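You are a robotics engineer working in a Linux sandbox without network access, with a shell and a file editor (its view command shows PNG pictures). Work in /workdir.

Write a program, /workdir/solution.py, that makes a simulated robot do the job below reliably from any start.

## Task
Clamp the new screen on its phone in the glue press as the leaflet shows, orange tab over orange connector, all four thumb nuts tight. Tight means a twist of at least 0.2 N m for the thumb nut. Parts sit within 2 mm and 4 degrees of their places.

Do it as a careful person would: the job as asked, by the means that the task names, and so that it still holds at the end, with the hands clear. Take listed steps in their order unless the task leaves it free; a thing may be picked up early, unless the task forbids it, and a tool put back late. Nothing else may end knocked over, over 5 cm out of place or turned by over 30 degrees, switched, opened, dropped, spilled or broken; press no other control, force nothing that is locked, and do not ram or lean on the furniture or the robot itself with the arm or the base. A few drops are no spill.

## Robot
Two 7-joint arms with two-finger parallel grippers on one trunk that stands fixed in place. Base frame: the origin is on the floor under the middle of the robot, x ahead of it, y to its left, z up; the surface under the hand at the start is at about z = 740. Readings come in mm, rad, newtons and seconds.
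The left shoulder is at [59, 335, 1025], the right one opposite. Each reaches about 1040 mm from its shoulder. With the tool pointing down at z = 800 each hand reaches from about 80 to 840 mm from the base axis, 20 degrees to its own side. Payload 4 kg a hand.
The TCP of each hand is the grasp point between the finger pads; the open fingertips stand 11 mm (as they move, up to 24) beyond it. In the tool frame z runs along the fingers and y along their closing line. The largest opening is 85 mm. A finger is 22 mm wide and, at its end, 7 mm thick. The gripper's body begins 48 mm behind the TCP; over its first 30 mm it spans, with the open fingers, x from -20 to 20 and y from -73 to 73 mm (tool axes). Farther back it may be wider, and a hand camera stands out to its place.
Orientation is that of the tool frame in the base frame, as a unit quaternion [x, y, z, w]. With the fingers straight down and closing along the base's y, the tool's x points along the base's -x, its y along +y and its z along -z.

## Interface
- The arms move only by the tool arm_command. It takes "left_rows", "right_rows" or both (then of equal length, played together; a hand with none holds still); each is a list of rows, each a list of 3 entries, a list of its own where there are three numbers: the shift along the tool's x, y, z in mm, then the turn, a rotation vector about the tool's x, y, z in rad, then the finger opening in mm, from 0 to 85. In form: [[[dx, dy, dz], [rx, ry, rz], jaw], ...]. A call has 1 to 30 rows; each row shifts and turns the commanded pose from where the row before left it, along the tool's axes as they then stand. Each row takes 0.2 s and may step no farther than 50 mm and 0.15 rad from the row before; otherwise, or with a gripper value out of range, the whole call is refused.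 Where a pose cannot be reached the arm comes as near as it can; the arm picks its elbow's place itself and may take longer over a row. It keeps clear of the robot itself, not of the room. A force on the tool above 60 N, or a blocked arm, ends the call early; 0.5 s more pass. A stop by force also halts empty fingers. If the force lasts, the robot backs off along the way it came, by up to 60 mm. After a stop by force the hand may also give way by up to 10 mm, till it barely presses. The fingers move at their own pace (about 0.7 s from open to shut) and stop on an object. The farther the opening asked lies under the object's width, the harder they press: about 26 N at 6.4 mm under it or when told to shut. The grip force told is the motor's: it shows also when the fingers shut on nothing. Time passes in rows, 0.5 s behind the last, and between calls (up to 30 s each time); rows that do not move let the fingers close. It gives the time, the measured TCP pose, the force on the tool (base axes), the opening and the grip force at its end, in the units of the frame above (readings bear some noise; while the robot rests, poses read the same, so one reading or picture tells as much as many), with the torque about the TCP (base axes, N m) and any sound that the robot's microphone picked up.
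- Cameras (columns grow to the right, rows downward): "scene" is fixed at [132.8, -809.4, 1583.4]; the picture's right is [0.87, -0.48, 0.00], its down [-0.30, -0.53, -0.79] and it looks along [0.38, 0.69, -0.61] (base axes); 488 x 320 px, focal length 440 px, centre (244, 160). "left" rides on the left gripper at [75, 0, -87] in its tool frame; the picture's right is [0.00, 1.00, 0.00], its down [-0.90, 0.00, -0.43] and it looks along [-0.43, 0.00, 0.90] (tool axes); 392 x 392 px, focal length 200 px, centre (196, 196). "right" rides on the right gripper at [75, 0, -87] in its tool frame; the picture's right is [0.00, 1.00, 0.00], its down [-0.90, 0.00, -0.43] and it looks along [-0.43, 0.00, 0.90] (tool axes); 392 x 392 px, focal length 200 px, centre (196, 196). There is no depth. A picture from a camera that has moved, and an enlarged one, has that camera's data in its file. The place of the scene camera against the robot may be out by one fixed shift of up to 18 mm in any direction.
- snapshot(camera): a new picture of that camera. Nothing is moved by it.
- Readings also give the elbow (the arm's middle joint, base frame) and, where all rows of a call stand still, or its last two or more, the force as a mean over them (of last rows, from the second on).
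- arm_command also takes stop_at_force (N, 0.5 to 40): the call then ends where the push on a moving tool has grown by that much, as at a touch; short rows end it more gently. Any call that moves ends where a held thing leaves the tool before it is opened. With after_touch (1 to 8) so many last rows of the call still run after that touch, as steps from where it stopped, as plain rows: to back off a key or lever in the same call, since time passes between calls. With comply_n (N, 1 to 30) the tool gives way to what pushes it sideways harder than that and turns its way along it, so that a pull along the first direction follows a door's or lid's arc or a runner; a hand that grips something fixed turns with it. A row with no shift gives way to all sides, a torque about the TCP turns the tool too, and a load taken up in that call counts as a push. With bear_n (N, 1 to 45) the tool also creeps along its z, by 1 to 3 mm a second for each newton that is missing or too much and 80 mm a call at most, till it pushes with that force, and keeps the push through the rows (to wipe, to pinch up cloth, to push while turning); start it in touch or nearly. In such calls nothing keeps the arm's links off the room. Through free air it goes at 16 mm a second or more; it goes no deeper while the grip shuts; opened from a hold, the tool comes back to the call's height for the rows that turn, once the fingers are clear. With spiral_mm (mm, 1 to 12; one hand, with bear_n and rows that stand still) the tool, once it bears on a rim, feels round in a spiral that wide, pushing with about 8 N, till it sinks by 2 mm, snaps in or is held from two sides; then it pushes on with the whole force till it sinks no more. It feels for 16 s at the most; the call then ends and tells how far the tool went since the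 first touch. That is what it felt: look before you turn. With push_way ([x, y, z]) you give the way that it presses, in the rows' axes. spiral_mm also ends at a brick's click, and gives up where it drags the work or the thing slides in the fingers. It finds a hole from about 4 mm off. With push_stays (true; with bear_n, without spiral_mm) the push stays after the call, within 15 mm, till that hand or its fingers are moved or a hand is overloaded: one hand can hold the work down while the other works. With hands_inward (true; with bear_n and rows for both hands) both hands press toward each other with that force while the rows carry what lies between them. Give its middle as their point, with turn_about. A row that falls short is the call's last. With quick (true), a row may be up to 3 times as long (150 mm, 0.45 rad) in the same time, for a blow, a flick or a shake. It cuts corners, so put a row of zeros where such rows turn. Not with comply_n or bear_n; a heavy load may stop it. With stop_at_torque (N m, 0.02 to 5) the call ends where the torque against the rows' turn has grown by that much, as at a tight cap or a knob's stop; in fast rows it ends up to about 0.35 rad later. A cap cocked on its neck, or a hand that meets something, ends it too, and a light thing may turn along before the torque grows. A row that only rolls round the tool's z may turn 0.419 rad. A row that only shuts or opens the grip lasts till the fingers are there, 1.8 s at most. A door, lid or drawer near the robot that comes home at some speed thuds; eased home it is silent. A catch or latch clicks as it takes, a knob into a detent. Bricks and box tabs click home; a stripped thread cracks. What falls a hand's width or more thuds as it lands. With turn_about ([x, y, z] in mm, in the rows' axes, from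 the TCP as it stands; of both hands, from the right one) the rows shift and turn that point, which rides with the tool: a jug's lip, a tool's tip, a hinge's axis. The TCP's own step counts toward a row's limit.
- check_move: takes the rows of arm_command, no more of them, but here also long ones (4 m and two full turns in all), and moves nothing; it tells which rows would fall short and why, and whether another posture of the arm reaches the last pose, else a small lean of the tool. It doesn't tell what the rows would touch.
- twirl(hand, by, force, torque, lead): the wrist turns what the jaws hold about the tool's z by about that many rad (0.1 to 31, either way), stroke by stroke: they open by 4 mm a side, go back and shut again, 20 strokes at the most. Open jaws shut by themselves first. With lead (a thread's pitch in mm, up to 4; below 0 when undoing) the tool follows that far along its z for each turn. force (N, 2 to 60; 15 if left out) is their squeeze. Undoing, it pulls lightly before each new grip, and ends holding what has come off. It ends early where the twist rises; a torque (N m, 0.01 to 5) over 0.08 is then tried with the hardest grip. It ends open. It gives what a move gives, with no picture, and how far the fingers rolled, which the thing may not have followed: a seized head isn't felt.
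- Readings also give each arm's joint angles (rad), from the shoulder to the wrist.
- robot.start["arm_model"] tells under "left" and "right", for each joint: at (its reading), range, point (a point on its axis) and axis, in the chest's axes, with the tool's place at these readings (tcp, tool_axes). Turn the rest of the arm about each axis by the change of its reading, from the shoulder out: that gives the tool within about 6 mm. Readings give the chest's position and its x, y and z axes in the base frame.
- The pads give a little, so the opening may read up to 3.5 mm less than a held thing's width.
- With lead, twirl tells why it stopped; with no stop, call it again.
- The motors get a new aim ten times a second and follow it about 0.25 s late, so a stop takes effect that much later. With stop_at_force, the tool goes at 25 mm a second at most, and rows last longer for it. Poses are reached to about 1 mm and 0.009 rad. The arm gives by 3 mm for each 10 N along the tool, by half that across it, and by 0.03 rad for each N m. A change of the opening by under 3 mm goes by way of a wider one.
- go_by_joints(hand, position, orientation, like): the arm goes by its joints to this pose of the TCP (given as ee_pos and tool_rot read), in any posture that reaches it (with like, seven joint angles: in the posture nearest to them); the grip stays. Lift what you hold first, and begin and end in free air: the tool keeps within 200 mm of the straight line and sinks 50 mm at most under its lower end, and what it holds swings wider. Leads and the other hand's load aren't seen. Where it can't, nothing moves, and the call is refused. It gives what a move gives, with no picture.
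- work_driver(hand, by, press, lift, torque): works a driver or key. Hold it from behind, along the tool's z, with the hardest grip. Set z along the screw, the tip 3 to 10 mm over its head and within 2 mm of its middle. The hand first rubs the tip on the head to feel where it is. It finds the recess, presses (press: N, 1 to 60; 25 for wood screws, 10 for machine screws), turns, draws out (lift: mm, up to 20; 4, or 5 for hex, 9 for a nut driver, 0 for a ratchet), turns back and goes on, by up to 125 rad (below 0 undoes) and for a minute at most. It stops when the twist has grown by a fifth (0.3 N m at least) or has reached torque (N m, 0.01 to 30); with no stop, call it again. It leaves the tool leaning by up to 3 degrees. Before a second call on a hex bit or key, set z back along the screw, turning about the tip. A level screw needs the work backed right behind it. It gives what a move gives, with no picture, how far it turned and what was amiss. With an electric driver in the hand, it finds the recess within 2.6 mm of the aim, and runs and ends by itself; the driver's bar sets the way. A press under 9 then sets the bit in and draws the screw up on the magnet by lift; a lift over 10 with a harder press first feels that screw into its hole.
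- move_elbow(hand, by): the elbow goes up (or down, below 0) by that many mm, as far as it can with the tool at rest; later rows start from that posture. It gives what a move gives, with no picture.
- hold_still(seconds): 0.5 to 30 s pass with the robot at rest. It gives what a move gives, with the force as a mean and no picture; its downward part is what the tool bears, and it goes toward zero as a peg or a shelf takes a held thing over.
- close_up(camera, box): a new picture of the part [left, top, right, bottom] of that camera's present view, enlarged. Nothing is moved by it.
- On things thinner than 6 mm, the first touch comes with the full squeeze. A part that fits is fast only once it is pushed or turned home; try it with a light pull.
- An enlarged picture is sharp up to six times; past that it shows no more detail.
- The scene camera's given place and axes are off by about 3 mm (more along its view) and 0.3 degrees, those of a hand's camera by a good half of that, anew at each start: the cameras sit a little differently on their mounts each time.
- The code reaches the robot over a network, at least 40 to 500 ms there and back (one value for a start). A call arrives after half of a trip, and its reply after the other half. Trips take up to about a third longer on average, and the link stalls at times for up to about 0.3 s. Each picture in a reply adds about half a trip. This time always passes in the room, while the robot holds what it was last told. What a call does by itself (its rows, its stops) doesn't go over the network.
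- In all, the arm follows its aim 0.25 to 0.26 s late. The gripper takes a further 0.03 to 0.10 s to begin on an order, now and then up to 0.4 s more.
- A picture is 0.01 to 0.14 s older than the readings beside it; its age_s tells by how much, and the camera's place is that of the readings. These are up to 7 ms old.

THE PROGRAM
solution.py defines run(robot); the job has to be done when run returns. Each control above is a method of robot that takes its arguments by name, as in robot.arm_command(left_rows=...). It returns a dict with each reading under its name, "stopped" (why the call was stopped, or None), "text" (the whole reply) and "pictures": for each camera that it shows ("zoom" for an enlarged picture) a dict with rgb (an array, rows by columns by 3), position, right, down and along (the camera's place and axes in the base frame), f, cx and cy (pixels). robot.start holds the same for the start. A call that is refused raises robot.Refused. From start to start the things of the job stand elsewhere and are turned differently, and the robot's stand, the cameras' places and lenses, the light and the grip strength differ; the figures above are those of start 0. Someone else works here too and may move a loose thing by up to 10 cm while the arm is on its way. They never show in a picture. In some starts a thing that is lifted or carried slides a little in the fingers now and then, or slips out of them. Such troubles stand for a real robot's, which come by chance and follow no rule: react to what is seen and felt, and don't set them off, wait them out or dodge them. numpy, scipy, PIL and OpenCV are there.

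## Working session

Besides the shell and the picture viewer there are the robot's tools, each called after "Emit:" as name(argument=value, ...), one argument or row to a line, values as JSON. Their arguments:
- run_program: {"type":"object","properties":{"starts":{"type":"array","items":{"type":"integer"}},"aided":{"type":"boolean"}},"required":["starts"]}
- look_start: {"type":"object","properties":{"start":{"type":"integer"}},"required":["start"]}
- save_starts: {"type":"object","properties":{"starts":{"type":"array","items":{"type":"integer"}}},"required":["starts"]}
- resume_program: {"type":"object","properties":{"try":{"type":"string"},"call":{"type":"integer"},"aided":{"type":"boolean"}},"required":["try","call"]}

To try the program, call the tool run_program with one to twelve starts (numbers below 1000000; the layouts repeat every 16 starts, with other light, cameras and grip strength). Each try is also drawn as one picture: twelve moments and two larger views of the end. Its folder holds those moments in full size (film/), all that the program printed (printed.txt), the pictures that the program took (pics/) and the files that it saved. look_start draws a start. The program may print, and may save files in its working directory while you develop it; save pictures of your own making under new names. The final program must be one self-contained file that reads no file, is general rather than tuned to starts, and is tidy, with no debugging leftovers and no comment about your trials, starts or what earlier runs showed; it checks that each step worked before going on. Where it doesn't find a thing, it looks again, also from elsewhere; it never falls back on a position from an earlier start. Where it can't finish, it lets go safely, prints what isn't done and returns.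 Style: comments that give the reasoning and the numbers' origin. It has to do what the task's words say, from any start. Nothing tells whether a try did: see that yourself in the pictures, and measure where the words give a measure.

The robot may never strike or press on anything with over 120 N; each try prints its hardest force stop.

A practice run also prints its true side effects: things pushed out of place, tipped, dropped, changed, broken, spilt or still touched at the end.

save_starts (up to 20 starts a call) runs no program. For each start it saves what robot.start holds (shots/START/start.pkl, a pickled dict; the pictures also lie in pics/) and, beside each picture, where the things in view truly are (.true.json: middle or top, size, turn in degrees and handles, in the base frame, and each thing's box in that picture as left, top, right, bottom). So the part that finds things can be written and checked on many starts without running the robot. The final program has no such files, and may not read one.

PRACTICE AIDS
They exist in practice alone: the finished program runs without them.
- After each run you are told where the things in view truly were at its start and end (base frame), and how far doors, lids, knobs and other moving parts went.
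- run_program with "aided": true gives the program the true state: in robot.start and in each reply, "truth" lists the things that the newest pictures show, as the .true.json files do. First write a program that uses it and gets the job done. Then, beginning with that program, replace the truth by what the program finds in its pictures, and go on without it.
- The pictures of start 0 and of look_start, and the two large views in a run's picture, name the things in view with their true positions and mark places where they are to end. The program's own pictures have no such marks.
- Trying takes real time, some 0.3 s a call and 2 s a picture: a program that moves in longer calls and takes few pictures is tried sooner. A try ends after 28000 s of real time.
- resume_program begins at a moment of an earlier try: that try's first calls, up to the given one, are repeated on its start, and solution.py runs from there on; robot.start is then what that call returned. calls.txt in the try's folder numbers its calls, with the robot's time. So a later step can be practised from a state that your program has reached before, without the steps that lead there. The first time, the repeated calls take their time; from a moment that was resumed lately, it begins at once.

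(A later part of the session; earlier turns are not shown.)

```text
    #479 t694.0 arm_co l n7 {} p[ 591.8   42.2 1036.2] w59.9 g0.0 F[ 0.   0.  -0.8] T[-0.05  0.01 -0.01] el[ 299.  162. 1324.] q7 -1.944  
    #482 t696.7 arm_co l n9 {} p[ 387.8  369.2 1006.5] w59.9 g0.0 F[0.3 0.7 0.2] T[0.   0.04 0.03] el[ 106.  316. 1442.] q7 -1.977  
    #483 t699.7 arm_co r n8 {} p[ 587.8 -255.7 1042.1] w60.3 g0.0 F[-1.3 -0.4 -0.6] T[ 0.   -0.03  0.  ] el[ 292. -353. 1374.] q7 1.281  
   fit parts board v[477, 478, 480, 481, 484, 485] [593.96 254.36 739.78] yaw 105.15 tilt [-0.  0.] share 0.73 moved [ 0.73 -1.47  0.  ]
   fit rubber buffer v[480, 481, 484] [574.   -12.   785.05] yaw -90.12 tilt [0. 0.] share 0.00 moved [0. 0. 0.]
   fit rubber buffer v[480, 481, 484] [574.77 -11.75 744.68] yaw -90.03 tilt [1.3 7.4] share 0.94 moved [-0.26  0.77  4.9 ]
   fit thumb nut v[481, 480, 485] [727.01  83.2  739.77] yaw -90.12 tilt [-0. -0.] share 1.00 moved [-0.2  -0.42 -0.  ]
   fit thumb nut v[484, 485, 480] [ 468.72 -281.42  739.77] yaw -90.12 tilt [0. 0.] share 1.00 moved [ 1.83 -1.68 -0.  ]
   fit thumb nut v[484, 485, 480] [ 520.93 -288.05  739.77] yaw -90.12 tilt [ 0. -0.] share 1.00 moved [ 1.55 -1.57 -0.  ]
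   fit thumb nut v[480, 481, 484] [510.9  -26.31 739.77] yaw -90.12 tilt [0. 0.] share 1.00 moved [ 1.64 -1.09 -0.  ]
== 10 put the buffers on the studs call 485 t 700 real 1092 cpu 141
   plan rubber buffer [574.77 -11.75] None
   plan rubber buffer [574.77 -11.75] None
  TROUBLE the rubber buffer cannot be gripped where it lies call 485
put the buffers on the studs: the rubber buffer cannot be gripped where it lies
    #486 t717.9 arm_co r n1 {} p[ 588.  -254.2 1040.7] w68.5 g0.2 F[0.3 0.9 0. ] T[-0.01 -0.02  0.  ] el[ 294. -353. 1374.] q7 1.278  
    #487 t720.1 arm_co r n8 {} p[ 348.  -478.8  998.2] w68.5 g0.3 F[ 0.1  0.7 -0.1] T[ 0.    0.06 -0.04] el[  91. -360. 1446.] q7 1.415  
Not done: put the buffers on the studs; set the nuts on the studs; run the nuts down; tighten the nuts; check the nuts
END call 487 t 720 real 1116

start 21: the program ran to its end; ended at 643 s after 404 calls; force stops 0; side effects: none; picture: runs/016_start21/film.png
truly, at the start (base frame, mm): phone mould middle [770.0, 280.0, 751.0], turned -114.0 degrees; open phone middle [668.0, 286.0, 757.0], turned -79.0 degrees; replacement screen middle [580.0, 268.0, 754.0], turned -79.0 degrees; pressure pad middle [600.0, -16.0, 744.0], turned 69.0 degrees; press plate middle [668.0, -163.0, 756.0], turned -94.0 degrees; rubber buffer middle [811.0, 60.0, 745.0], turned -70.0 degrees; rubber buffer middle [574.0, -212.0, 745.0], turned -81.0 degrees; rubber buffer middle [608.0, 125.0, 745.0], turned -24.0 degrees; rubber buffer middle [527.0, -193.0, 745.0], turned -35.0 degrees; thumb nut middle [775.0, -211.0, 747.0], turned -156.0 degrees; thumb nut middle [554.0, -110.0, 747.0], turned -58.0 degrees; thumb nut middle [560.0, -256.0, 747.0], turned 23.0 degrees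; thumb nut middle [672.0, -299.0, 747.0], turned 100.0 degrees; screen parts board middle [668.0, 286.0, 746.0], turned -79.0 degrees; loan phone middle [778.0, -475.0, 814.0], turned -90.0 degrees
truly, at the end (base frame, mm): phone mould middle [725.0, 50.0, 757.0], turned -90.0 degrees; open phone middle [725.0, 50.0, 762.0], turned -90.0 degrees; replacement screen middle [725.0, 50.0, 766.0], turned -90.0 degrees; pressure pad middle [724.0, 50.0, 772.0], turned 90.0 degrees; press plate middle [726.0, 50.0, 793.0], turned -90.0 degrees; rubber buffer middle [679.0, 94.0, 790.0], turned -79.0 degrees; rubber buffer middle [773.0, 6.0, 790.0], turned -86.0 degrees; rubber buffer middle [771.0, 93.0, 790.0], turned -36.0 degrees; rubber buffer middle [678.0, 7.0, 797.0], turned -23.0 degrees; thumb nut middle [775.0, -211.0, 747.0], turned -156.0 degrees; thumb nut middle [554.0, -110.0, 747.0], turned -58.0 degrees; thumb nut middle [560.0, -256.0, 747.0], turned 23.0 degrees; thumb nut middle [672.0, -299.0, 747.0], turned 100.0 degrees; screen parts board middle [668.0, 286.0, 746.0], turned -79.0 degrees
 rubber buffer [802.75  86.1 ] None
   plan rubber buffer [802.75  86.1 ] None
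  TROUBLE the rubber buffer cannot be gripped where it lies call 391
put the buffers on the studs: the rubber buffer cannot be gripped where it lies
    #392 t612.3 arm_co r n1 {} p[ 525.1 -217.  1043.5] w68.0 g0.0 F[-1.  -0.7 -0.1] T[ 0.02 -0.04  0.01] el[ 238. -336. 1405.] q7 1.183  
    #393 t613.3 arm_co r n2 {} p[ 592.9 -254.2 1038.1] w59.9 g0.2 F[-0.6  0.   0.6] T[-0.01  0.    0.01] el[ 294. -349. 1373.] q7 1.29  
    #396 t616.6 arm_co r n8 {} p[ 350.3 -475.   998.7] w59.9 g0.1 F[-0.9  1.1  0.3] T[-0.01 -0.02  0.  ] el[  90. -359. 1443.] q7 1.405  
    #397 t619.1 arm_co l n9 {} p[ 593.4   36.9 1039.6] w60.4 g0.0 F[-0.8 -0.6  0.2] T[0.   0.03 0.02] el[ 304.  162. 1322.] q7 -1.962  
    #400 t621.7 arm_co l n7 {} p[ 590.8  337.2 1037.2] w60.4 g0.1 F[-0.3 -0.5 -1.1] T[ 0.    0.01 -0.02] el[ 280.  292. 1378.] q7 -1.398  
   fit parts board v[394, 395, 398, 399, 401, 402] [668.18 286.96 739.63] yaw 101.17 tilt [-0.  0.] share 0.68 moved [0.62 0.08 0.  ]
   fit rubber buffer v[399, 398, 395] [692.   -12.   785.09] yaw -90.00 tilt [0. 0.] share 0.00 moved [-0.  0.  0.]
   fit rubber buffer v[399, 398, 395] [693.87 -12.23 738.62] yaw -90.29 tilt [-4.66  7.1 ] share 0.88 moved [ 0.23  1.87 -1.01]
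   fit thumb nut v[395, 394, 398] [ 774.09 -210.07  739.63] yaw -90.00 tilt [0. 0.] share 0.92 moved [-0.12 -1.18 -0.  ]
   fit thumb nut v[394, 398, 395] [ 553.66 -109.2   739.63] yaw -90.00 tilt [0. 0.] share 0.91 moved [0.43 0.43 0.  ]
   fit thumb nut v[394, 395, 398] [ 559.49 -255.42  739.63] yaw -90.00 tilt [-0. -0.] share 1.00 moved [ 0.42 -0.11  0.  ]
   fit thumb nut v[395, 394, 398] [ 671.22 -298.52  739.63] yaw -90.00 tilt [-0.  0.] share 1.00 moved [ 1.52  1.22 -0.  ]
== 10 put the buffers on the studs call 402 t 622 real 988 cpu 123
   plan rubber buffer [693.87 -12.23] None
   plan rubber buffer [693.87 -12.23] None
  TROUBLE the rubber buffer cannot be gripped where it lies call 402
put the buffers on the studs: the rubber buffer cannot be gripped where it lies
    #403 t641.8 arm_co l n1 {} p[ 590.4  337.7 1037. ] w68.6 g0.0 F[0.5 0.2 0. ] T[-0.05  0.   -0.01] el[ 280.  292. 1378.] q7 -1.396  
    #404 t643.4 arm_co l n5 {} p[386.5 371.9 998.7] w68.6 g0.1 F[-0.1  0.3  0.4] T[-0.02  0.04  0.  ] el[ 105.  323. 1441.] q7 -1.48  
Not done: put the buffers on the studs; set the nuts on the studs; run the nuts down; tighten the nuts; check the nuts
END call 404 t 643 real 1029

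start 22: the program ran to its end; ended at 1048 s after 594 calls; force stops 0; side effects: none; picture: runs/016_start22/film.png
truly, at the start (base frame, mm): phone mould middle [706.0, 247.0, 751.0], turned 110.0 degrees; open phone middle [605.0, 304.0, 757.0], turned -96.0 degrees; replacement screen middle [515.0, 314.0, 754.0], turned -96.0 degrees; pressure pad middle [463.0, 108.0, 744.0], turned 112.0 degrees; press plate middle [645.0, -180.0, 756.0], turned -59.0 degrees; rubber buffer middle [622.0, 153.0, 745.0], turned 132.0 degrees; rubber buffer middle [492.0, -157.0, 745.0], turned -47.0 degrees; rubber buffer middle [760.0, -109.0, 745.0], turned -156.0 degrees; rubber buffer middle [449.0, -292.0, 745.0], turned 151.0 degrees; thumb nut middle [753.0, -10.0, 747.0], turned 162.0 degrees; thumb nut middle [753.0, 56.0, 747.0], turned 124.0 degrees; thumb nut middle [475.0, -29.0, 747.0], turned -96.0 degrees; thumb nut middle [527.0, -245.0, 747.0], turned 25.0 degrees; screen parts board middle [605.0, 304.0, 746.0], turned -96.0 degrees; leaflet middle [904.0, 81.0, 873.0], turned -92.0 degrees
truly, at the end (base frame, mm): phone mould middle [625.0, 50.0, 757.0], turned 90.0 degrees; open phone middle [625.0, 51.0, 762.0], turned -90.0 degrees; replacement screen middle [625.0, 51.0, 766.0], turned -90.0 degrees; pressure pad middle [624.0, 50.0, 772.0], turned 90.0 degrees; press plate middle [625.0, 49.0, 793.0], turned -90.0 degrees; rubber buffer middle [672.0, 93.0, 790.0], turned -159.0 degrees; rubber buffer middle [579.0, 6.0, 790.0], turned -92.0 degrees; thumb nut middle [578.0, 6.0, 802.0], turned -68.0 degrees; thumb nut middle [578.0, 94.0, 802.0], turned -75.0 degrees; thumb nut middle [667.0, 62.0, 792.0], turned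 161.0 degrees; screen parts board middle [605.0, 304.0, 746.0], turned -96.0 degrees; loan phone middle [678.0, -475.0, 814.0], turned -90.0 degrees; loan phone middle [726.0, -475.0, 814.0], turned -90.0 degrees
.  154. 1236.] q7 -2.412  
    #581 t1029.5 arm_co l n1 {} p[672.3  93.6 824.8] w20.4 g0.2 F[0.3 0.2 1.1] T[ 0.   -0.01  0.  ] el[ 382.  154. 1236.] q7 -2.412  
  TROUBLE the thumb nut is not in the fingers call 581
run the nuts down: the thumb nut is not in the fingers
    #582 t1030.5 arm_co l n1 {} p[672.3  93.6 824.8] w28.5 g0.0 F[-0.3  0.  -0.2] T[ 0.   -0.03  0.  ] el[ 382.  154. 1236.] q7 -2.412  
== 18 run the nuts down call 582 t 1030 real 1397 cpu 89
    #583 t1031.6 arm_co l n2 {} p[672.7  92.6 874.6] w36.3 g0.0 F[ 0.2 -0.1  0.2] T[ 0.03  0.01 -0.01] el[ 375.  161. 1247.] q7 -2.429  
    #584 t1032.4 arm_co l n1 {} p[672.7  92.5 874.1] w36.3 g0.2 F[ 0.4 -1.1 -0.1] T[0.01 0.04 0.02] el[ 374.  162. 1249.] q7 -2.429  
    #585 t1035.2 arm_co l n11 {'stop_at_force': 6.0} p[671.9  93.8 825.3] w36.3 g0.1 F[-0.1  0.4  0.3] T[-0.01  0.05 -0.02] el[ 382.  152. 1236.] q7 -2.412  
    #586 t1036.2 arm_co l n1 {} p[671.9  93.9 825.3] w20.3 g0.1 F[0.  0.  0.8] T[-0.02  0.03  0.01] el[ 382.  152. 1236.] q7 -2.412  
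  TROUBLE the thumb nut is not in the fingers call 586
run the nuts down: the thumb nut is not in the fingers
    #587 t1037.3 arm_co l n1 {} p[671.9  93.9 825.3] w28.4 g0.0 F[-0.7 -0.7 -0.4] T[ 0.   -0.01  0.  ] el[ 382.  152. 1236.] q7 -2.412  
== 18 run the nuts down call 587 t 1037 real 1403 cpu 89
    #588 t1038.4 arm_co l n2 {} p[672.6  94.2 875.4] w36.4 g0.1 F[-0.5  0.  -0.4] T[0.01 0.01 0.  ] el[ 370.  161. 1251.] q7 -2.428  
    #589 t1039.2 arm_co l n1 {} p[672.9  94.3 875.5] w36.4 g0.2 F[ 1.6 -0.8  0.6] T[0.02 0.02 0.  ] el[ 372.  161. 1249.] q7 -2.428  
    #590 t1042.0 arm_co l n11 {'stop_at_force': 6.0} p[671.9  94.2 824.1] w36.4 g0.0 F[ 0.  -0.3 -0.1] T[0.   0.01 0.02] el[ 382.  155. 1236.] q7 -2.41  
    #591 t1043.1 arm_co l n1 {} p[672.   94.2 824.2] w20.4 g0.0 F[ 0.8  0.4 -0.3] T[ 0.04 -0.01 -0.02] el[ 382.  155. 1236.] q7 -2.41  
  TROUBLE the thumb nut is not in the fingers call 591
run the nuts down: the thumb nut is not in the fingers
    #592 t1044.1 arm_co l n1 {} p[672.   94.2 824.2] w28.5 g0.1 F[-0.3  0.2 -0.2] T[ 0.01 -0.02  0.02] el[ 382.  155. 1236.] q7 -2.41  
    #593 t1045.1 arm_co l n2 {} p[670.7  94.1 874.2] w28.5 g0.0 F[-0.3  0.   0. ] T[0.   0.   0.02] el[ 373.  161. 1251.] q7 -2.428  
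    #594 t1047.9 arm_co l n10 {} p[ 387.   370.4 1000.6] w28.5 g0.1 F[ 0.5 -0.3 -0.3] T[0.01 0.02 0.  ] el[ 108.  314. 1443.] q7 -2.061  
Not done: run the nuts down; tighten the nuts; check the nuts
END call 594 t 1048 real 1413

start 23: the program ran to its end; ended at 501 s after 257 calls; force stops 0; side effects: none; picture: runs/016_start23/film.png
truly, at the start (base frame, mm): phone mould middle [739.0, 438.0, 750.0], turned -105.0 degrees; open phone middle [653.0, 348.0, 757.0], turned -94.0 degrees; replacement screen middle [563.0, 355.0, 754.0], turned -94.0 degrees; pressure pad middle [574.0, 181.0, 744.0], turned -85.0 degrees; press plate middle [779.0, -98.0, 756.0], turned 7.0 degrees; rubber buffer middle [740.0, 215.0, 745.0], turned 140.0 degrees; rubber buffer middle [672.0, -129.0, 745.0], turned -100.0 degrees; rubber buffer middle [622.0, -222.0, 745.0], turned -167.0 degrees; rubber buffer middle [581.0, -31.0, 745.0], turned 112.0 degrees; thumb nut middle [526.0, -167.0, 747.0], turned 87.0 degrees; thumb nut middle [757.0, 38.0, 747.0], turned 104.0 degrees; thumb nut middle [531.0, 25.0, 747.0], turned 179.0 degrees; thumb nut middle [757.0, -264.0, 747.0], turned 17.0 degrees; loan phone middle [728.0, -425.0, 814.0], turned -90.0 degrees; screen parts board middle [653.0, 348.0, 746.0], turned -94.0 degrees; loan phone middle [776.0, -425.0, 814.0], turned -90.0 degrees
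truly, at the end (base frame, mm): phone mould middle [675.0, 100.0, 757.0], turned -90.0 degrees; open phone middle [675.0, 100.0, 762.0], turned -90.0 degrees; replacement screen middle [674.0, 100.0, 766.0], turned -90.0 degrees; pressure pad middle [574.0, 181.0, 744.0], turned -85.0 degrees; press plate middle [779.0, -98.0, 756.0], turned 7.0 degrees; rubber buffer middle [740.0, 215.0, 745.0], turned 140.0 degrees; rubber buffer middle [672.0, -129.0, 745.0], turned -100.0 degrees; rubber buffer middle [581.0, -31.0, 745.0], turned 112.0 degrees; thumb nut middle [526.0, -167.0, 747.0], turned 87.0 degrees; thumb nut middle [757.0, 38.0, 747.0], turned 104.0 degrees; thumb nut middle [531.0, 25.0, 747.0], turned 179.0 degrees; thumb nut middle [757.0, -264.0, 747.0], turned 17.0 degrees; screen parts board middle [653.0, 348.0, 746.0], turned -94.0 degrees; loan phone middle [728.0, -425.0, 814.0], turned -90.0 degrees
 p[673.2  98.5 788. ] w58.7 g0.1 F[-0.1 -0.3 -0.2] T[-0.03  0.01  0.  ] el[ 417.  228. 1230.] q7 1.143  
    #244 t485.3 arm_co l n1 {'stop_at_force': 3} p[673.8  99.2 787.8] w58.7 g0.2 F[ 0.9 -0.7 -0.4] T[ 0.   -0.03 -0.01] el[ 417.  228. 1222.] q7 1.152  
    #245 t486.2 arm_co l n1 {'stop_at_force': 3} p[673.9  99.1 787.9] w58.7 g0.0 F[ 0.2  0.  -0.6] T[-0.04 -0.03 -0.02] el[ 414.  226. 1226.] q7 1.145  
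    #246 t487.2 arm_co l n1 {'stop_at_force': 3} p[673.9  99.  788. ] w58.7 g0.0 F[ 0.4  0.3 -0.3] T[ 0.   -0.03 -0.02] el[ 414.  226. 1226.] q7 1.145  
    #247 t488.1 arm_co l n1 {'stop_at_force': 3} p[673.9  99.  787.9] w58.7 g0.1 F[-0.7  0.1 -0.6] T[-0.01  0.03  0.04] el[ 414.  226. 1226.] q7 1.145  
    #248 t489.1 arm_co l n1 {'stop_at_force': 3} p[673.9  99.  788. ] w58.7 g0.1 F[-0.5  0.   0.5] T[ 0.01  0.   -0.02] el[ 414.  226. 1226.] q7 1.145  
    #249 t490.0 arm_co l n1 {'stop_at_force': 3} p[674.2 100.2 788.1] w58.7 g0.1 F[-0.3 -0.3  1. ] T[-0.01 -0.03  0.  ] el[ 417.  227. 1225.] q7 1.152  
    #250 t490.9 arm_co l n1 {'stop_at_force': 3} p[674.1 100.3 787.9] w58.7 g0.0 F[-1.2 -0.1  0.2] T[-0.02 -0.01 -0.01] el[ 412.  224. 1226.] q7 1.138  
    #251 t492.0 arm_co l n1 {'stop_at_force': 3} p[674.6 100.  788.3] w58.7 g0.1 F[ 0.4 -0.9 -0.1] T[-0.01 -0.01 -0.03] el[ 412.  226. 1228.] q7 1.143  
    #252 t493.1 arm_co l n1 {} p[674.4  99.8 787.6] w50.9 g0.1 F[-0.2  0.2  0.3] T[ 0.01 -0.01  0.02] el[ 416.  227. 1224.] q7 1.143  
    #253 t495.0 arm_co l n1 {} p[674.7  99.4 789.3] w44.4 g0.4 F[-0.6  0.3  2.8] T[0.01 0.   0.02] el[ 416.  227. 1224.] q7 1.145  
    #254 t496.0 arm_co l n1 {} p[674.7  99.2 789.9] w37.8 g1.9 F[-1.7  0.3  5.8] T[0.02 0.04 0.  ] el[ 416.  227. 1224.] q7 1.145  
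  TROUBLE the screen is not in the fingers call 254
lay the screen on the phone: the screen is not in the fingers
    #255 t497.1 arm_co l n1 {} p[675.   99.2 788.7] w46.1 g0.1 F[ 0.  -0.2  2.6] T[0.   0.05 0.  ] el[ 416.  227. 1224.] q7 1.143  
    #256 t498.2 arm_co l n2 {} p[673.7  97.7 860. ] w46.1 g0.1 F[0.  0.3 0.2] T[-0.01  0.01 -0.01] el[ 400.  232. 1253.] q7 1.147  
    #257 t501.1 arm_co l n10 {} p[390.  370.1 998.3] w46.1 g0.2 F[-0.5  0.1  0. ] T[ 0.   -0.04 -0.03] el[ 105.  343. 1442.] q7 1.208  
Not done: lay the screen on the phone; lay the pad on the screen; make room round the press; put the plate on the studs; put the buffers on the studs; set the nuts on the studs; run the nuts down; tighten the nuts; check the nuts
END call 257 t 501 real 763

start 24: the program ran to its end; ended at 944 s after 457 calls; force stops 0; side effects: none; picture: runs/016_start24/film.png
truly, at the start (base frame, mm): phone mould middle [727.0, 323.0, 749.0], turned -14.0 degrees; open phone middle [552.0, 275.0, 757.0], turned -91.0 degrees; replacement screen middle [462.0, 276.0, 754.0], turned -91.0 degrees; pressure pad middle [532.0, -97.0, 744.0], turned -23.0 degrees; press plate middle [686.0, -183.0, 756.0], turned 96.0 degrees; rubber buffer middle [549.0, 77.0, 745.0], turned -99.0 degrees; rubber buffer middle [722.0, -35.0, 745.0], turned -161.0 degrees; rubber buffer middle [453.0, 41.0, 745.0], turned 132.0 degrees; rubber buffer middle [600.0, -288.0, 745.0], turned -109.0 degrees; thumb nut middle [478.0, -241.0, 747.0], turned -42.0 degrees; thumb nut middle [499.0, -174.0, 747.0], turned -104.0 degrees; thumb nut middle [653.0, -51.0, 747.0], turned -62.0 degrees; thumb nut middle [508.0, 24.0, 747.0], turned -41.0 degrees; screen parts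 board middle [552.0, 275.0, 746.0], turned -91.0 degrees
truly, at the end (base frame, mm): phone mould middle [625.0, 50.0, 757.0], turned -90.0 degrees; open phone middle [626.0, 50.0, 762.0], turned -90.0 degrees; replacement screen middle [626.0, 50.0, 766.0], turned -90.0 degrees; pressure pad middle [625.0, 50.0, 772.0], turned -90.0 degrees; press plate middle [626.0, 50.0, 793.0], turned 90.0 degrees; rubber buffer middle [672.0, 95.0, 790.0], turned 136.0 degrees; rubber buffer middle [578.0, 5.0, 797.0], turned 98.0 degrees; rubber buffer middle [579.0, 94.0, 790.0], turned 78.0 degrees; thumb nut middle [478.0, -241.0, 747.0], turned -42.0 degrees; thumb nut middle [499.0, -174.0, 747.0], turned -104.0 degrees; thumb nut middle [653.0, -51.0, 747.0], turned -62.0 degrees; thumb nut middle [508.0, 24.0, 747.0], turned -41.0 degrees; screen parts board middle [552.0, 275.0, 746.0], turned -91.0 degrees; loan phone middle [678.0, -475.0, 814.0], turned -90.0 degrees; loan phone middle [726.0, -475.0, 814.0], turned -90.0 degrees
ies call 444
put the buffers on the studs: the rubber buffer cannot be gripped where it lies
    #445 t917.1 arm_co r n1 {} p[ 634.9 -315.3 1037.9] w68.1 g0.0 F[ 0.   0.5 -0.6] T[ 0.    0.01 -0.03] el[ 322. -342. 1353.] q7 1.506  
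    #446 t918.9 arm_co r n4 {} p[ 518.8 -214.2 1037.3] w60.1 g0.0 F[-0.6 -0.4  0. ] T[ 0.04  0.01 -0.02] el[ 225. -311. 1414.] q7 1.264  
    #449 t923.1 arm_co r n8 {} p[ 349.  -480.3  998.9] w60.1 g0.0 F[-1.1 -0.1 -0.2] T[ 0.04  0.   -0.02] el[  96. -348. 1445.] q7 1.353  
    #450 t925.7 arm_co l n8 {} p[ 520.2   80.6 1039.6] w61.0 g0.0 F[-0.4 -0.4  0. ] T[ 0.02  0.01 -0.01] el[ 232.  202. 1387.] q7 -1.962  
    #453 t930.3 arm_co l n7 {} p[ 522.   373.2 1040.2] w61.0 g0.0 F[-0.2  1.6  0. ] T[ 0.    0.02 -0.02] el[ 220.  313. 1413.] q7 -1.353  
   fit parts board v[447, 448, 451, 452, 454, 455] [551.53 274.86 739.84] yaw 89.00 tilt [-0. -0.] share 0.54 moved [-0.14 -1.53  0.  ]
   fit rubber buffer v[452, 448, 447] [686.28  -9.87 751.84] yaw -90.26 tilt [-0. -0.] share 0.53 moved [ 1.88 -1.72  0.  ]
   fit rubber buffer v[452, 448, 447] [684.25  -8.94 752.01] yaw -90.14 tilt [6.24 2.03] share 0.55 moved [ 0.96 -3.74 12.17]
   fit thumb nut v[448, 452, 447] [653.1  -51.32 739.84] yaw -90.26 tilt [-0. -0.] share 0.58 moved [ 0.66 -1.06  0.  ]
   fit thumb nut v[448, 452, 447] [650.81 -52.23 743.36] yaw -90.15 tilt [6.74 1.84] share 0.69 moved [ 1.58 -3.35  3.51]
   fit thumb nut v[447, 448, 452] [ 498.85 -173.63  739.84] yaw -90.26 tilt [ 0. -0.] share 1.00 moved [-0.37  0.28  0.  ]
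   fit thumb nut v[452, 451, 447] [506.93  24.07 739.84] yaw -90.26 tilt [-0. -0.] share 1.00 moved [0.15 0.26 0.  ]
   fit thumb nut v[447, 448, 452] [ 478.14 -240.44  739.84] yaw -90.26 tilt [0. 0.] share 1.00 moved [ 0.19 -0.11 -0.  ]
== 10 put the buffers on the studs call 455 t 930 real 1244 cpu 166
   plan rubber buffer [686.28  -9.87] None
   plan rubber buffer [686.28  -9.87] None
  TROUBLE the rubber buffer cannot be gripped where it lies call 455
put the buffers on the studs: the rubber buffer cannot be gripped where it lies
    #456 t941.8 arm_co l n1 {} p[ 522.1  373.2 1040.3] w69.7 g0.1 F[-0.7  0.6  0.2] T[-0.03  0.    0.02] el[ 220.  313. 1413.] q7 -1.353  
    #457 t943.7 arm_co l n4 {} p[388.9 368.8 999.6] w69.7 g0.0 F[ 0.3 -0.5 -0.1] T[ 0.   -0.04  0.01] el[ 106.  326. 1441.] q7 -1.426  
Not done: put the buffers on the studs; set the nuts on the studs; run the nuts down; tighten the nuts; check the nuts
END call 457 t 944 real 1256

start 25: the program ran to its end; ended at 710 s after 311 calls; force stops 0; side effects: none; picture: runs/016_start25/film.png
truly, at the start (base frame, mm): phone mould middle [754.0, 262.0, 751.0], turned 73.0 degrees; open phone middle [640.0, 260.0, 757.0], turned -111.0 degrees; replacement screen middle [556.0, 292.0, 754.0], turned -111.0 degrees; pressure pad middle [511.0, 30.0, 744.0], turned -50.0 degrees; press plate middle [741.0, -158.0, 756.0], turned -95.0 degrees; rubber buffer middle [543.0, -145.0, 745.0], turned -6.0 degrees; rubber buffer middle [546.0, -186.0, 745.0], turned 102.0 degrees; rubber buffer middle [496.0, -116.0, 745.0], turned 38.0 degrees; rubber buffer middle [535.0, -96.0, 745.0], turned -76.0 degrees; thumb nut middle [761.0, -49.0, 747.0], turned 29.0 degrees; thumb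 nut middle [669.0, -266.0, 747.0], turned 16.0 degrees; thumb nut middle [609.0, -213.0, 747.0], turned 135.0 degrees; thumb nut middle [634.0, -130.0, 747.0], turned -113.0 degrees; loan phone middle [728.0, -475.0, 814.0], turned -90.0 degrees; screen parts board middle [640.0, 260.0, 746.0], turned -111.0 degrees
truly, at the end (base frame, mm): phone mould middle [675.0, 50.0, 757.0], turned 90.0 degrees; open phone middle [675.0, 50.0, 762.0], turned -90.0 degrees; replacement screen middle [674.0, 49.0, 766.0], turned -90.0 degrees; pressure pad middle [511.0, 30.0, 744.0], turned -50.0 degrees; press plate middle [741.0, -158.0, 756.0], turned -95.0 degrees; rubber buffer middle [543.0, -145.0, 745.0], turned -6.0 degrees; rubber buffer middle [546.0, -186.0, 745.0], turned 102.0 degrees; rubber buffer middle [496.0, -116.0, 745.0], turned 38.0 degrees; rubber buffer middle [535.0, -96.0, 745.0], turned -76.0 degrees; thumb nut middle [761.0, -49.0, 747.0], turned 29.0 degrees; thumb nut middle [669.0, -266.0, 747.0], turned 16.0 degrees; thumb nut middle [609.0, -213.0, 747.0], turned 135.0 degrees; thumb nut middle [634.0, -130.0, 747.0], turned -113.0 degrees; screen parts board middle [640.0, 260.0, 746.0], turned -111.0 degrees
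 0.   21.94] rolls 1.97 2.00
    #298 t681.1 arm_co r n8 {} p[ 349.4 -478.9  999.4] w60.4 g0.1 F[0.7 0.  0.8] T[ 0.03 -0.02 -0.01] el[  85. -373. 1444.] q7 1.243  
    #299 t688.2 arm_co l n27 {} p[677.1  50.6 859.8] w58.2 g0.0 F[-0.4 -0.8  0.4] T[-0.01 -0.01 -0.01] el[ 410.  201. 1223.] q7 1.094  
   fit screen v[300] [675.71  48.84 766.01] yaw -91.42 tilt [ 0. -0.] share 0.60 moved [1.08 0.26 0.  ]
   plan screen [675.71  48.84] left cost 1.73 lean 0 hold [-0.    0.   21.94] rolls 1.97 2.00
    #301 t693.3 arm_co l n14 {'stop_at_force': 6.0} p[675.6  49.9 793.1] w58.2 g0.2 F[ 0.  -0.5 -0.5] T[-0.01  0.02 -0.01] el[ 417.  201. 1203.] q7 1.089  
   fit screen v[300, 302] [675.44  48.7  766.01] yaw -91.08 tilt [-0.  0.] share 0.67 moved [ 0.15 -0.26 -0.  ]
   fit screen v[302] [675.42  48.65 765.97] yaw -91.06 tilt [-0.07  0.1 ] share 0.73 moved [ 0.05 -0.02 -0.04]
    #303 t696.3 arm_co l n3 {'stop_at_force': 4} p[675.5  50.  787.2] w58.2 g0.0 F[0.4 0.2 0.4] T[ 0.03  0.04 -0.02] el[ 418.  198. 1198.] q7 1.08  
    #304 t697.5 arm_co l n1 {'stop_at_force': 3} p[675.4  50.  787.1] w58.2 g0.1 F[-0.2 -0.3  0.6] T[ 0.   -0.03 -0.01] el[ 417.  200. 1203.] q7 1.075  
    #305 t698.7 arm_co l n1 {'stop_at_force': 3} p[675.2  48.7 788.3] w58.2 g0.1 F[ 0.1 -0.1 -0.5] T[-0.02 -0.01 -0.02] el[ 420.  199. 1199.] q7 1.08  
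    #306 t700.0 arm_co l n1 {} p[675.3  49.  788. ] w50.1 g0.0 F[-1.2  0.5  0.3] T[0.   0.02 0.02] el[ 420.  199. 1199.] q7 1.08  
    #307 t701.3 arm_co l n1 {} p[675.7  48.9 788.9] w45.9 g0.7 F[ 1.  -0.2  2.1] T[-0.03  0.02  0.05] el[ 422.  202. 1199.] q7 1.08  
    #308 t703.2 arm_co l n1 {} p[675.2  49.3 789.8] w39.3 g0.1 F[0.5 0.8 3.3] T[0.03 0.01 0.04] el[ 420.  200. 1203.] q7 1.079  
  TROUBLE the screen is not in the fingers call 308
lay the screen on the phone: the screen is not in the fingers
    #309 t704.5 arm_co l n1 {} p[675.5  49.  788.7] w47.1 g0.1 F[0.3 0.3 1.8] T[-0.01  0.   -0.03] el[ 420.  197. 1201.] q7 1.079  
    #310 t705.8 arm_co l n2 {} p[674.2  47.  859.2] w47.1 g0.0 F[-0.3 -0.5  0.1] T[-0.04 -0.03 -0.01] el[ 406.  203. 1225.] q7 1.086  
    #311 t709.8 arm_co l n11 {} p[391.5 369.7 998.3] w47.1 g0.0 F[-1.1  0.5 -0.2] T[ 0.02  0.02 -0.01] el[ 110.  346. 1445.] q7 1.155  
Not done: lay the screen on the phone; lay the pad on the screen; make room round the press; put the plate on the studs; put the buffers on the studs; set the nuts on the studs; run the nuts down; tighten the nuts; check the nuts
END call 311 t 710 real 956

start 26: the program ran to its end; ended at 676 s after 385 calls; force stops 0; side effects: none; picture: runs/016_start26/film.png
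truly, at the start (base frame, mm): phone mould middle [737.0, 321.0, 751.0], turned 179.0 degrees; open phone middle [631.0, 283.0, 757.0], turned -91.0 degrees; replacement screen middle [541.0, 284.0, 754.0], turned -91.0 degrees; pressure pad middle [522.0, 108.0, 744.0], turned 77.0 degrees; press plate middle [695.0, -197.0, 756.0], turned 76.0 degrees; rubber buffer middle [557.0, -103.0, 745.0], turned 115.0 degrees; rubber buffer middle [584.0, -144.0, 745.0], turned 131.0 degrees; rubber buffer middle [439.0, -262.0, 745.0], turned 127.0 degrees; rubber buffer middle [429.0, -221.0, 745.0], turned -146.0 degrees; thumb nut middle [531.0, -242.0, 747.0], turned -13.0 degrees; thumb nut middle [494.0, -42.0, 747.0], turned -86.0 degrees; thumb nut middle [582.0, -284.0, 747.0], turned 73.0 degrees; thumb nut middle [684.0, -71.0, 747.0], turned 13.0 degrees; screen parts board middle [631.0, 283.0, 746.0], turned -91.0 degrees; loan phone middle [678.0, -475.0, 814.0], turned -90.0 degrees; loan phone middle [726.0, -475.0, 814.0], turned -90.0 degrees
truly, at the end (base frame, mm): phone mould middle [625.0, 50.0, 757.0], turned 90.0 degrees; open phone middle [626.0, 50.0, 762.0], turned -90.0 degrees; replacement screen middle [625.0, 50.0, 766.0], turned -90.0 degrees; pressure pad middle [625.0, 49.0, 772.0], turned -90.0 degrees; press plate middle [626.0, 49.0, 793.0], turned 90.0 degrees; rubber buffer middle [672.0, 93.0, 790.0], turned 127.0 degrees; rubber buffer middle [579.0, 94.0, 790.0], turned 152.0 degrees; thumb nut middle [494.0, -42.0, 747.0], turned -86.0 degrees; thumb nut middle [582.0, -284.0, 747.0], turned 73.0 degrees; thumb nut middle [684.0, -71.0, 747.0], turned 13.0 degrees; screen parts board middle [631.0, 283.0, 746.0], turned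 -91.0 degrees; loan phone middle [678.0, -475.0, 814.0], turned -90.0 degrees; loan phone middle [726.0, -475.0, 814.0], turned -90.0 degrees
ubber buffer [576.66 -12.09] None
   plan rubber buffer [576.66 -12.09] None
  TROUBLE the rubber buffer cannot be gripped where it lies call 372
put the buffers on the studs: the rubber buffer cannot be gripped where it lies
    #373 t642.5 arm_co r n1 {} p[ 590.8 -255.9 1043.3] w67.8 g0.0 F[ 0.6 -0.2 -0.5] T[ 0.01  0.01 -0.01] el[ 278. -300. 1384.] q7 1.456  
    #374 t643.5 arm_co r n2 {} p[ 634.6 -317.5 1042. ] w60.1 g0.0 F[-0.2  0.6  0.5] T[-0.03 -0.02  0.02] el[ 321. -322. 1354.] q7 1.574  
    #377 t646.3 arm_co r n8 {} p[ 349.5 -483.8 1003.8] w59.6 g0.2 F[0.2 0.4 0.2] T[-0.04 -0.01 -0.01] el[  95. -347. 1441.] q7 1.597  
    #378 t650.3 arm_co l n11 {} p[ 634.7  -21.6 1041.7] w60.6 g0.1 F[-0.1  0.2 -0.1] T[0.   0.   0.03] el[ 364.  137. 1238.] q7 -2.068  
    #381 t653.0 arm_co l n7 {} p[ 631.7  275.2 1041.5] w60.6 g0.0 F[-0.4  0.1  0.2] T[ 0.   -0.07 -0.02] el[ 318.  250. 1345.] q7 -1.478  
   fit parts board v[375, 376, 379, 380, 382, 383] [631.58 282.62 740.14] yaw 89.15 tilt [ 0. -0.] share 0.87 moved [ 2.62 -1.58 -0.  ]
   fit rubber buffer v[379, 380, 376] [570.    -2.   785.71] yaw -90.16 tilt [0. 0.] share 0.00 moved [-0.  0.  0.]
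   fit rubber buffer v[379, 380, 376] [571.84  -1.67 746.92] yaw -89.96 tilt [-7.52 -3.09] share 0.92 moved [-0.34  1.84  6.77]
   fit thumb nut v[380, 379, 376] [684.68 -71.55 740.14] yaw -90.16 tilt [ 0. -0.] share 0.95 moved [-0.61 -0.65  0.  ]
   fit thumb nut v[375, 376, 380] [ 531.74 -241.96  740.14] yaw -90.16 tilt [ 0. -0.] share 1.00 moved [-0.04  0.14 -0.  ]
   fit thumb nut v[379, 380, 376] [495.23 -41.5  740.14] yaw -90.16 tilt [ 0. -0.] share 0.77 moved [-0.5   0.83 -0.  ]
   fit thumb nut v[375, 376, 380] [ 582.16 -284.33  740.14] yaw -90.16 tilt [-0.  0.] share 1.00 moved [0.33 0.16 0.  ]
== 10 put the buffers on the studs call 383 t 653 real 1035 cpu 157
   plan rubber buffer [571.84  -1.67] None
   plan rubber buffer [571.84  -1.67] None
  TROUBLE the rubber buffer cannot be gripped where it lies call 383
put the buffers on the studs: the rubber buffer cannot be gripped where it lies
    #384 t673.8 arm_co l n1 {} p[ 631.8  275.7 1041.4] w68.4 g0.1 F[0.4 0.7 0.7] T[-0.01 -0.02  0.03] el[ 318.  250. 1345.] q7 -1.48  
    #385 t675.8 arm_co l n6 {} p[ 387.4  367.1 1001.4] w68.4 g0.0 F[ 0.3 -0.2 -1.1] T[ 0.01  0.03 -0.02] el[ 104.  315. 1442.] q7 -1.59  
Not done: put the buffers on the studs; set the nuts on the studs; run the nuts down; tighten the nuts; check the nuts
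END call 385 t 676 real 1069

start 29: the program ran to its end; ended at 700 s after 426 calls; force stops 0; side effects: none; picture: runs/016_start29/film.png
truly, at the start (base frame, mm): phone mould middle [619.0, 405.0, 750.0], turned -46.0 degrees; open phone middle [504.0, 316.0, 757.0], turned -93.0 degrees; replacement screen middle [414.0, 320.0, 754.0], turned -93.0 degrees; pressure pad middle [387.0, -54.0, 744.0], turned -137.0 degrees; press plate middle [590.0, -137.0, 756.0], turned 76.0 degrees; rubber buffer middle [344.0, 58.0, 745.0], turned -68.0 degrees; rubber buffer middle [534.0, -268.0, 745.0], turned 19.0 degrees; rubber buffer middle [481.0, -92.0, 745.0], turned -34.0 degrees; rubber buffer middle [443.0, -304.0, 745.0], turned -164.0 degrees; thumb nut middle [353.0, -224.0, 747.0], turned 105.0 degrees; thumb nut middle [390.0, -273.0, 747.0], turned 81.0 degrees; thumb nut middle [476.0, -241.0, 747.0], turned 37.0 degrees; thumb nut middle [417.0, -196.0, 747.0], turned -116.0 degrees; screen parts board middle [504.0, 316.0, 746.0], turned -93.0 degrees; loan phone middle [578.0, -475.0, 814.0], turned -90.0 degrees; loan phone middle [626.0, -475.0, 814.0], turned -90.0 degrees
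truly, at the end (base frame, mm): phone mould middle [525.0, 50.0, 757.0], turned -90.0 degrees; open phone middle [525.0, 49.0, 762.0], turned -90.0 degrees; replacement screen middle [525.0, 49.0, 766.0], turned -90.0 degrees; pressure pad middle [525.0, 49.0, 772.0], turned -90.0 degrees; press plate middle [525.0, 49.0, 793.0], turned 90.0 degrees; rubber buffer middle [478.0, 95.0, 790.0], turned -23.0 degrees; rubber buffer middle [571.0, 6.0, 790.0], turned 55.0 degrees; rubber buffer middle [479.0, 94.0, 800.0], turned -155.0 degrees; thumb nut middle [353.0, -224.0, 747.0], turned 105.0 degrees; thumb nut middle [390.0, -273.0, 747.0], turned 81.0 degrees; thumb nut middle [417.0, -196.0, 747.0], turned -116.0 degrees; screen parts board middle [504.0, 316.0, 746.0], turned -93.0 degrees; loan phone middle [578.0, -475.0, 814.0], turned -90.0 degrees; charging adapter middle [590.0, -630.0, 752.0], turned -90.0 degrees; phone holder middle [650.0, -475.0, 757.0], turned -90.0 degrees
.94 tilt [0. 0.] share 0.97 moved [-0.22  0.16 -0.  ]
   fit thumb nut v[405, 406, 409] [ 389.68 -273.44  739.84] yaw -89.94 tilt [0. 0.] share 1.00 moved [-0.31 -0.07 -0.  ]
== 10 put the buffers on the studs call 413 t 659 real 1057 cpu 169
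  TROUBLE no rubber buffer is found call 413
put the buffers on the studs: no rubber buffer is found
    #414 t669.5 arm_co l n1 {} p[ 522.7  373.5 1037.6] w68.8 g0.1 F[-0.8  0.2  0.2] T[ 0.04 -0.01  0.02] el[ 233.  267. 1403.] q7 -1.192  
    #415 t670.5 arm_co l n2 {} p[ 585.4  336.8 1040.8] w60.1 g0.2 F[ 1.  -0.5  0.4] T[ 0.01  0.02 -0.04] el[ 284.  249. 1368.] q7 -1.267  
    #418 t672.9 arm_co l n7 {} p[ 593.2   39.1 1040.9] w60.1 g0.0 F[2.  0.5 0.1] T[-0.03  0.07  0.  ] el[ 293.  132. 1315.] q7 -1.85  
    #421 t675.9 arm_co l n9 {} p[390.6 372.1 999.5] w60.1 g0.0 F[-0.1  0.2  0. ] T[ 0.01  0.   -0.01] el[ 118.  287. 1441.] q7 -1.857  
    #422 t678.1 arm_co r n8 {} p[ 590.4 -254.5 1036.9] w60.3 g0.1 F[0.5 1.3 0.8] T[ 0.02 -0.01 -0.02] el[ 279. -270. 1383.] q7 1.538  
   fit parts board v[416, 417, 419, 420, 423, 424] [504.02 315.32 739.84] yaw 87.31 tilt [ 0. -0.] share 0.89 moved [ 1.52 -0.01 -0.01]
   fit rubber buffer v[419, 420, 423] [461.95  89.92 751.84] yaw -89.94 tilt [-0.  0.] share 0.71 moved [-0.42  1.45  0.  ]
   fit thumb nut v[423, 424, 419] [ 475.81 -241.29  739.84] yaw -89.94 tilt [0. 0.] share 0.98 moved [-0.11  0.41 -0.  ]
   fit thumb nut v[423, 424, 419] [ 416.44 -196.58  739.84] yaw -89.94 tilt [ 0. -0.] share 0.92 moved [ 0.4   1.17 -0.  ]
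   fit thumb nut v[423, 424, 419] [ 389.55 -273.57  739.84] yaw -89.94 tilt [0. 0.] share 0.85 moved [-0.43  1.15 -0.  ]
   fit thumb nut v[423, 424, 419] [ 352.62 -225.02  739.84] yaw -89.94 tilt [ 0. -0.] share 0.71 moved [-0.21  1.85 -0.  ]
== 10 put the buffers on the studs call 424 t 678 real 1085 cpu 176
   plan rubber buffer [461.95  89.92] None
   plan rubber buffer [461.95  89.92] None
  TROUBLE the rubber buffer cannot be gripped where it lies call 424
put the buffers on the studs: the rubber buffer cannot be gripped where it lies
    #425 t697.3 arm_co r n1 {} p[ 589.9 -255.1 1037.6] w68.3 g0.0 F[-0.2 -0.7  0.3] T[ 0.01  0.02 -0.02] el[ 276. -272. 1382.] q7 1.536  
    #426 t699.5 arm_co r n8 {} p[ 350.2 -478.4 1000.1] w68.3 g0.1 F[ 0.  -0.2 -0.3] T[0.   0.04 0.02] el[ 102. -337. 1444.] q7 1.508  
Not done: put the buffers on the studs; set the nuts on the studs; run the nuts down; tighten the nuts; check the nuts
END call 426 t 700 real 1114

start 30: the program ran to its end; ended at 1315 s after 769 calls; force stops 0; side effects: none; picture: runs/016_start30/film.png
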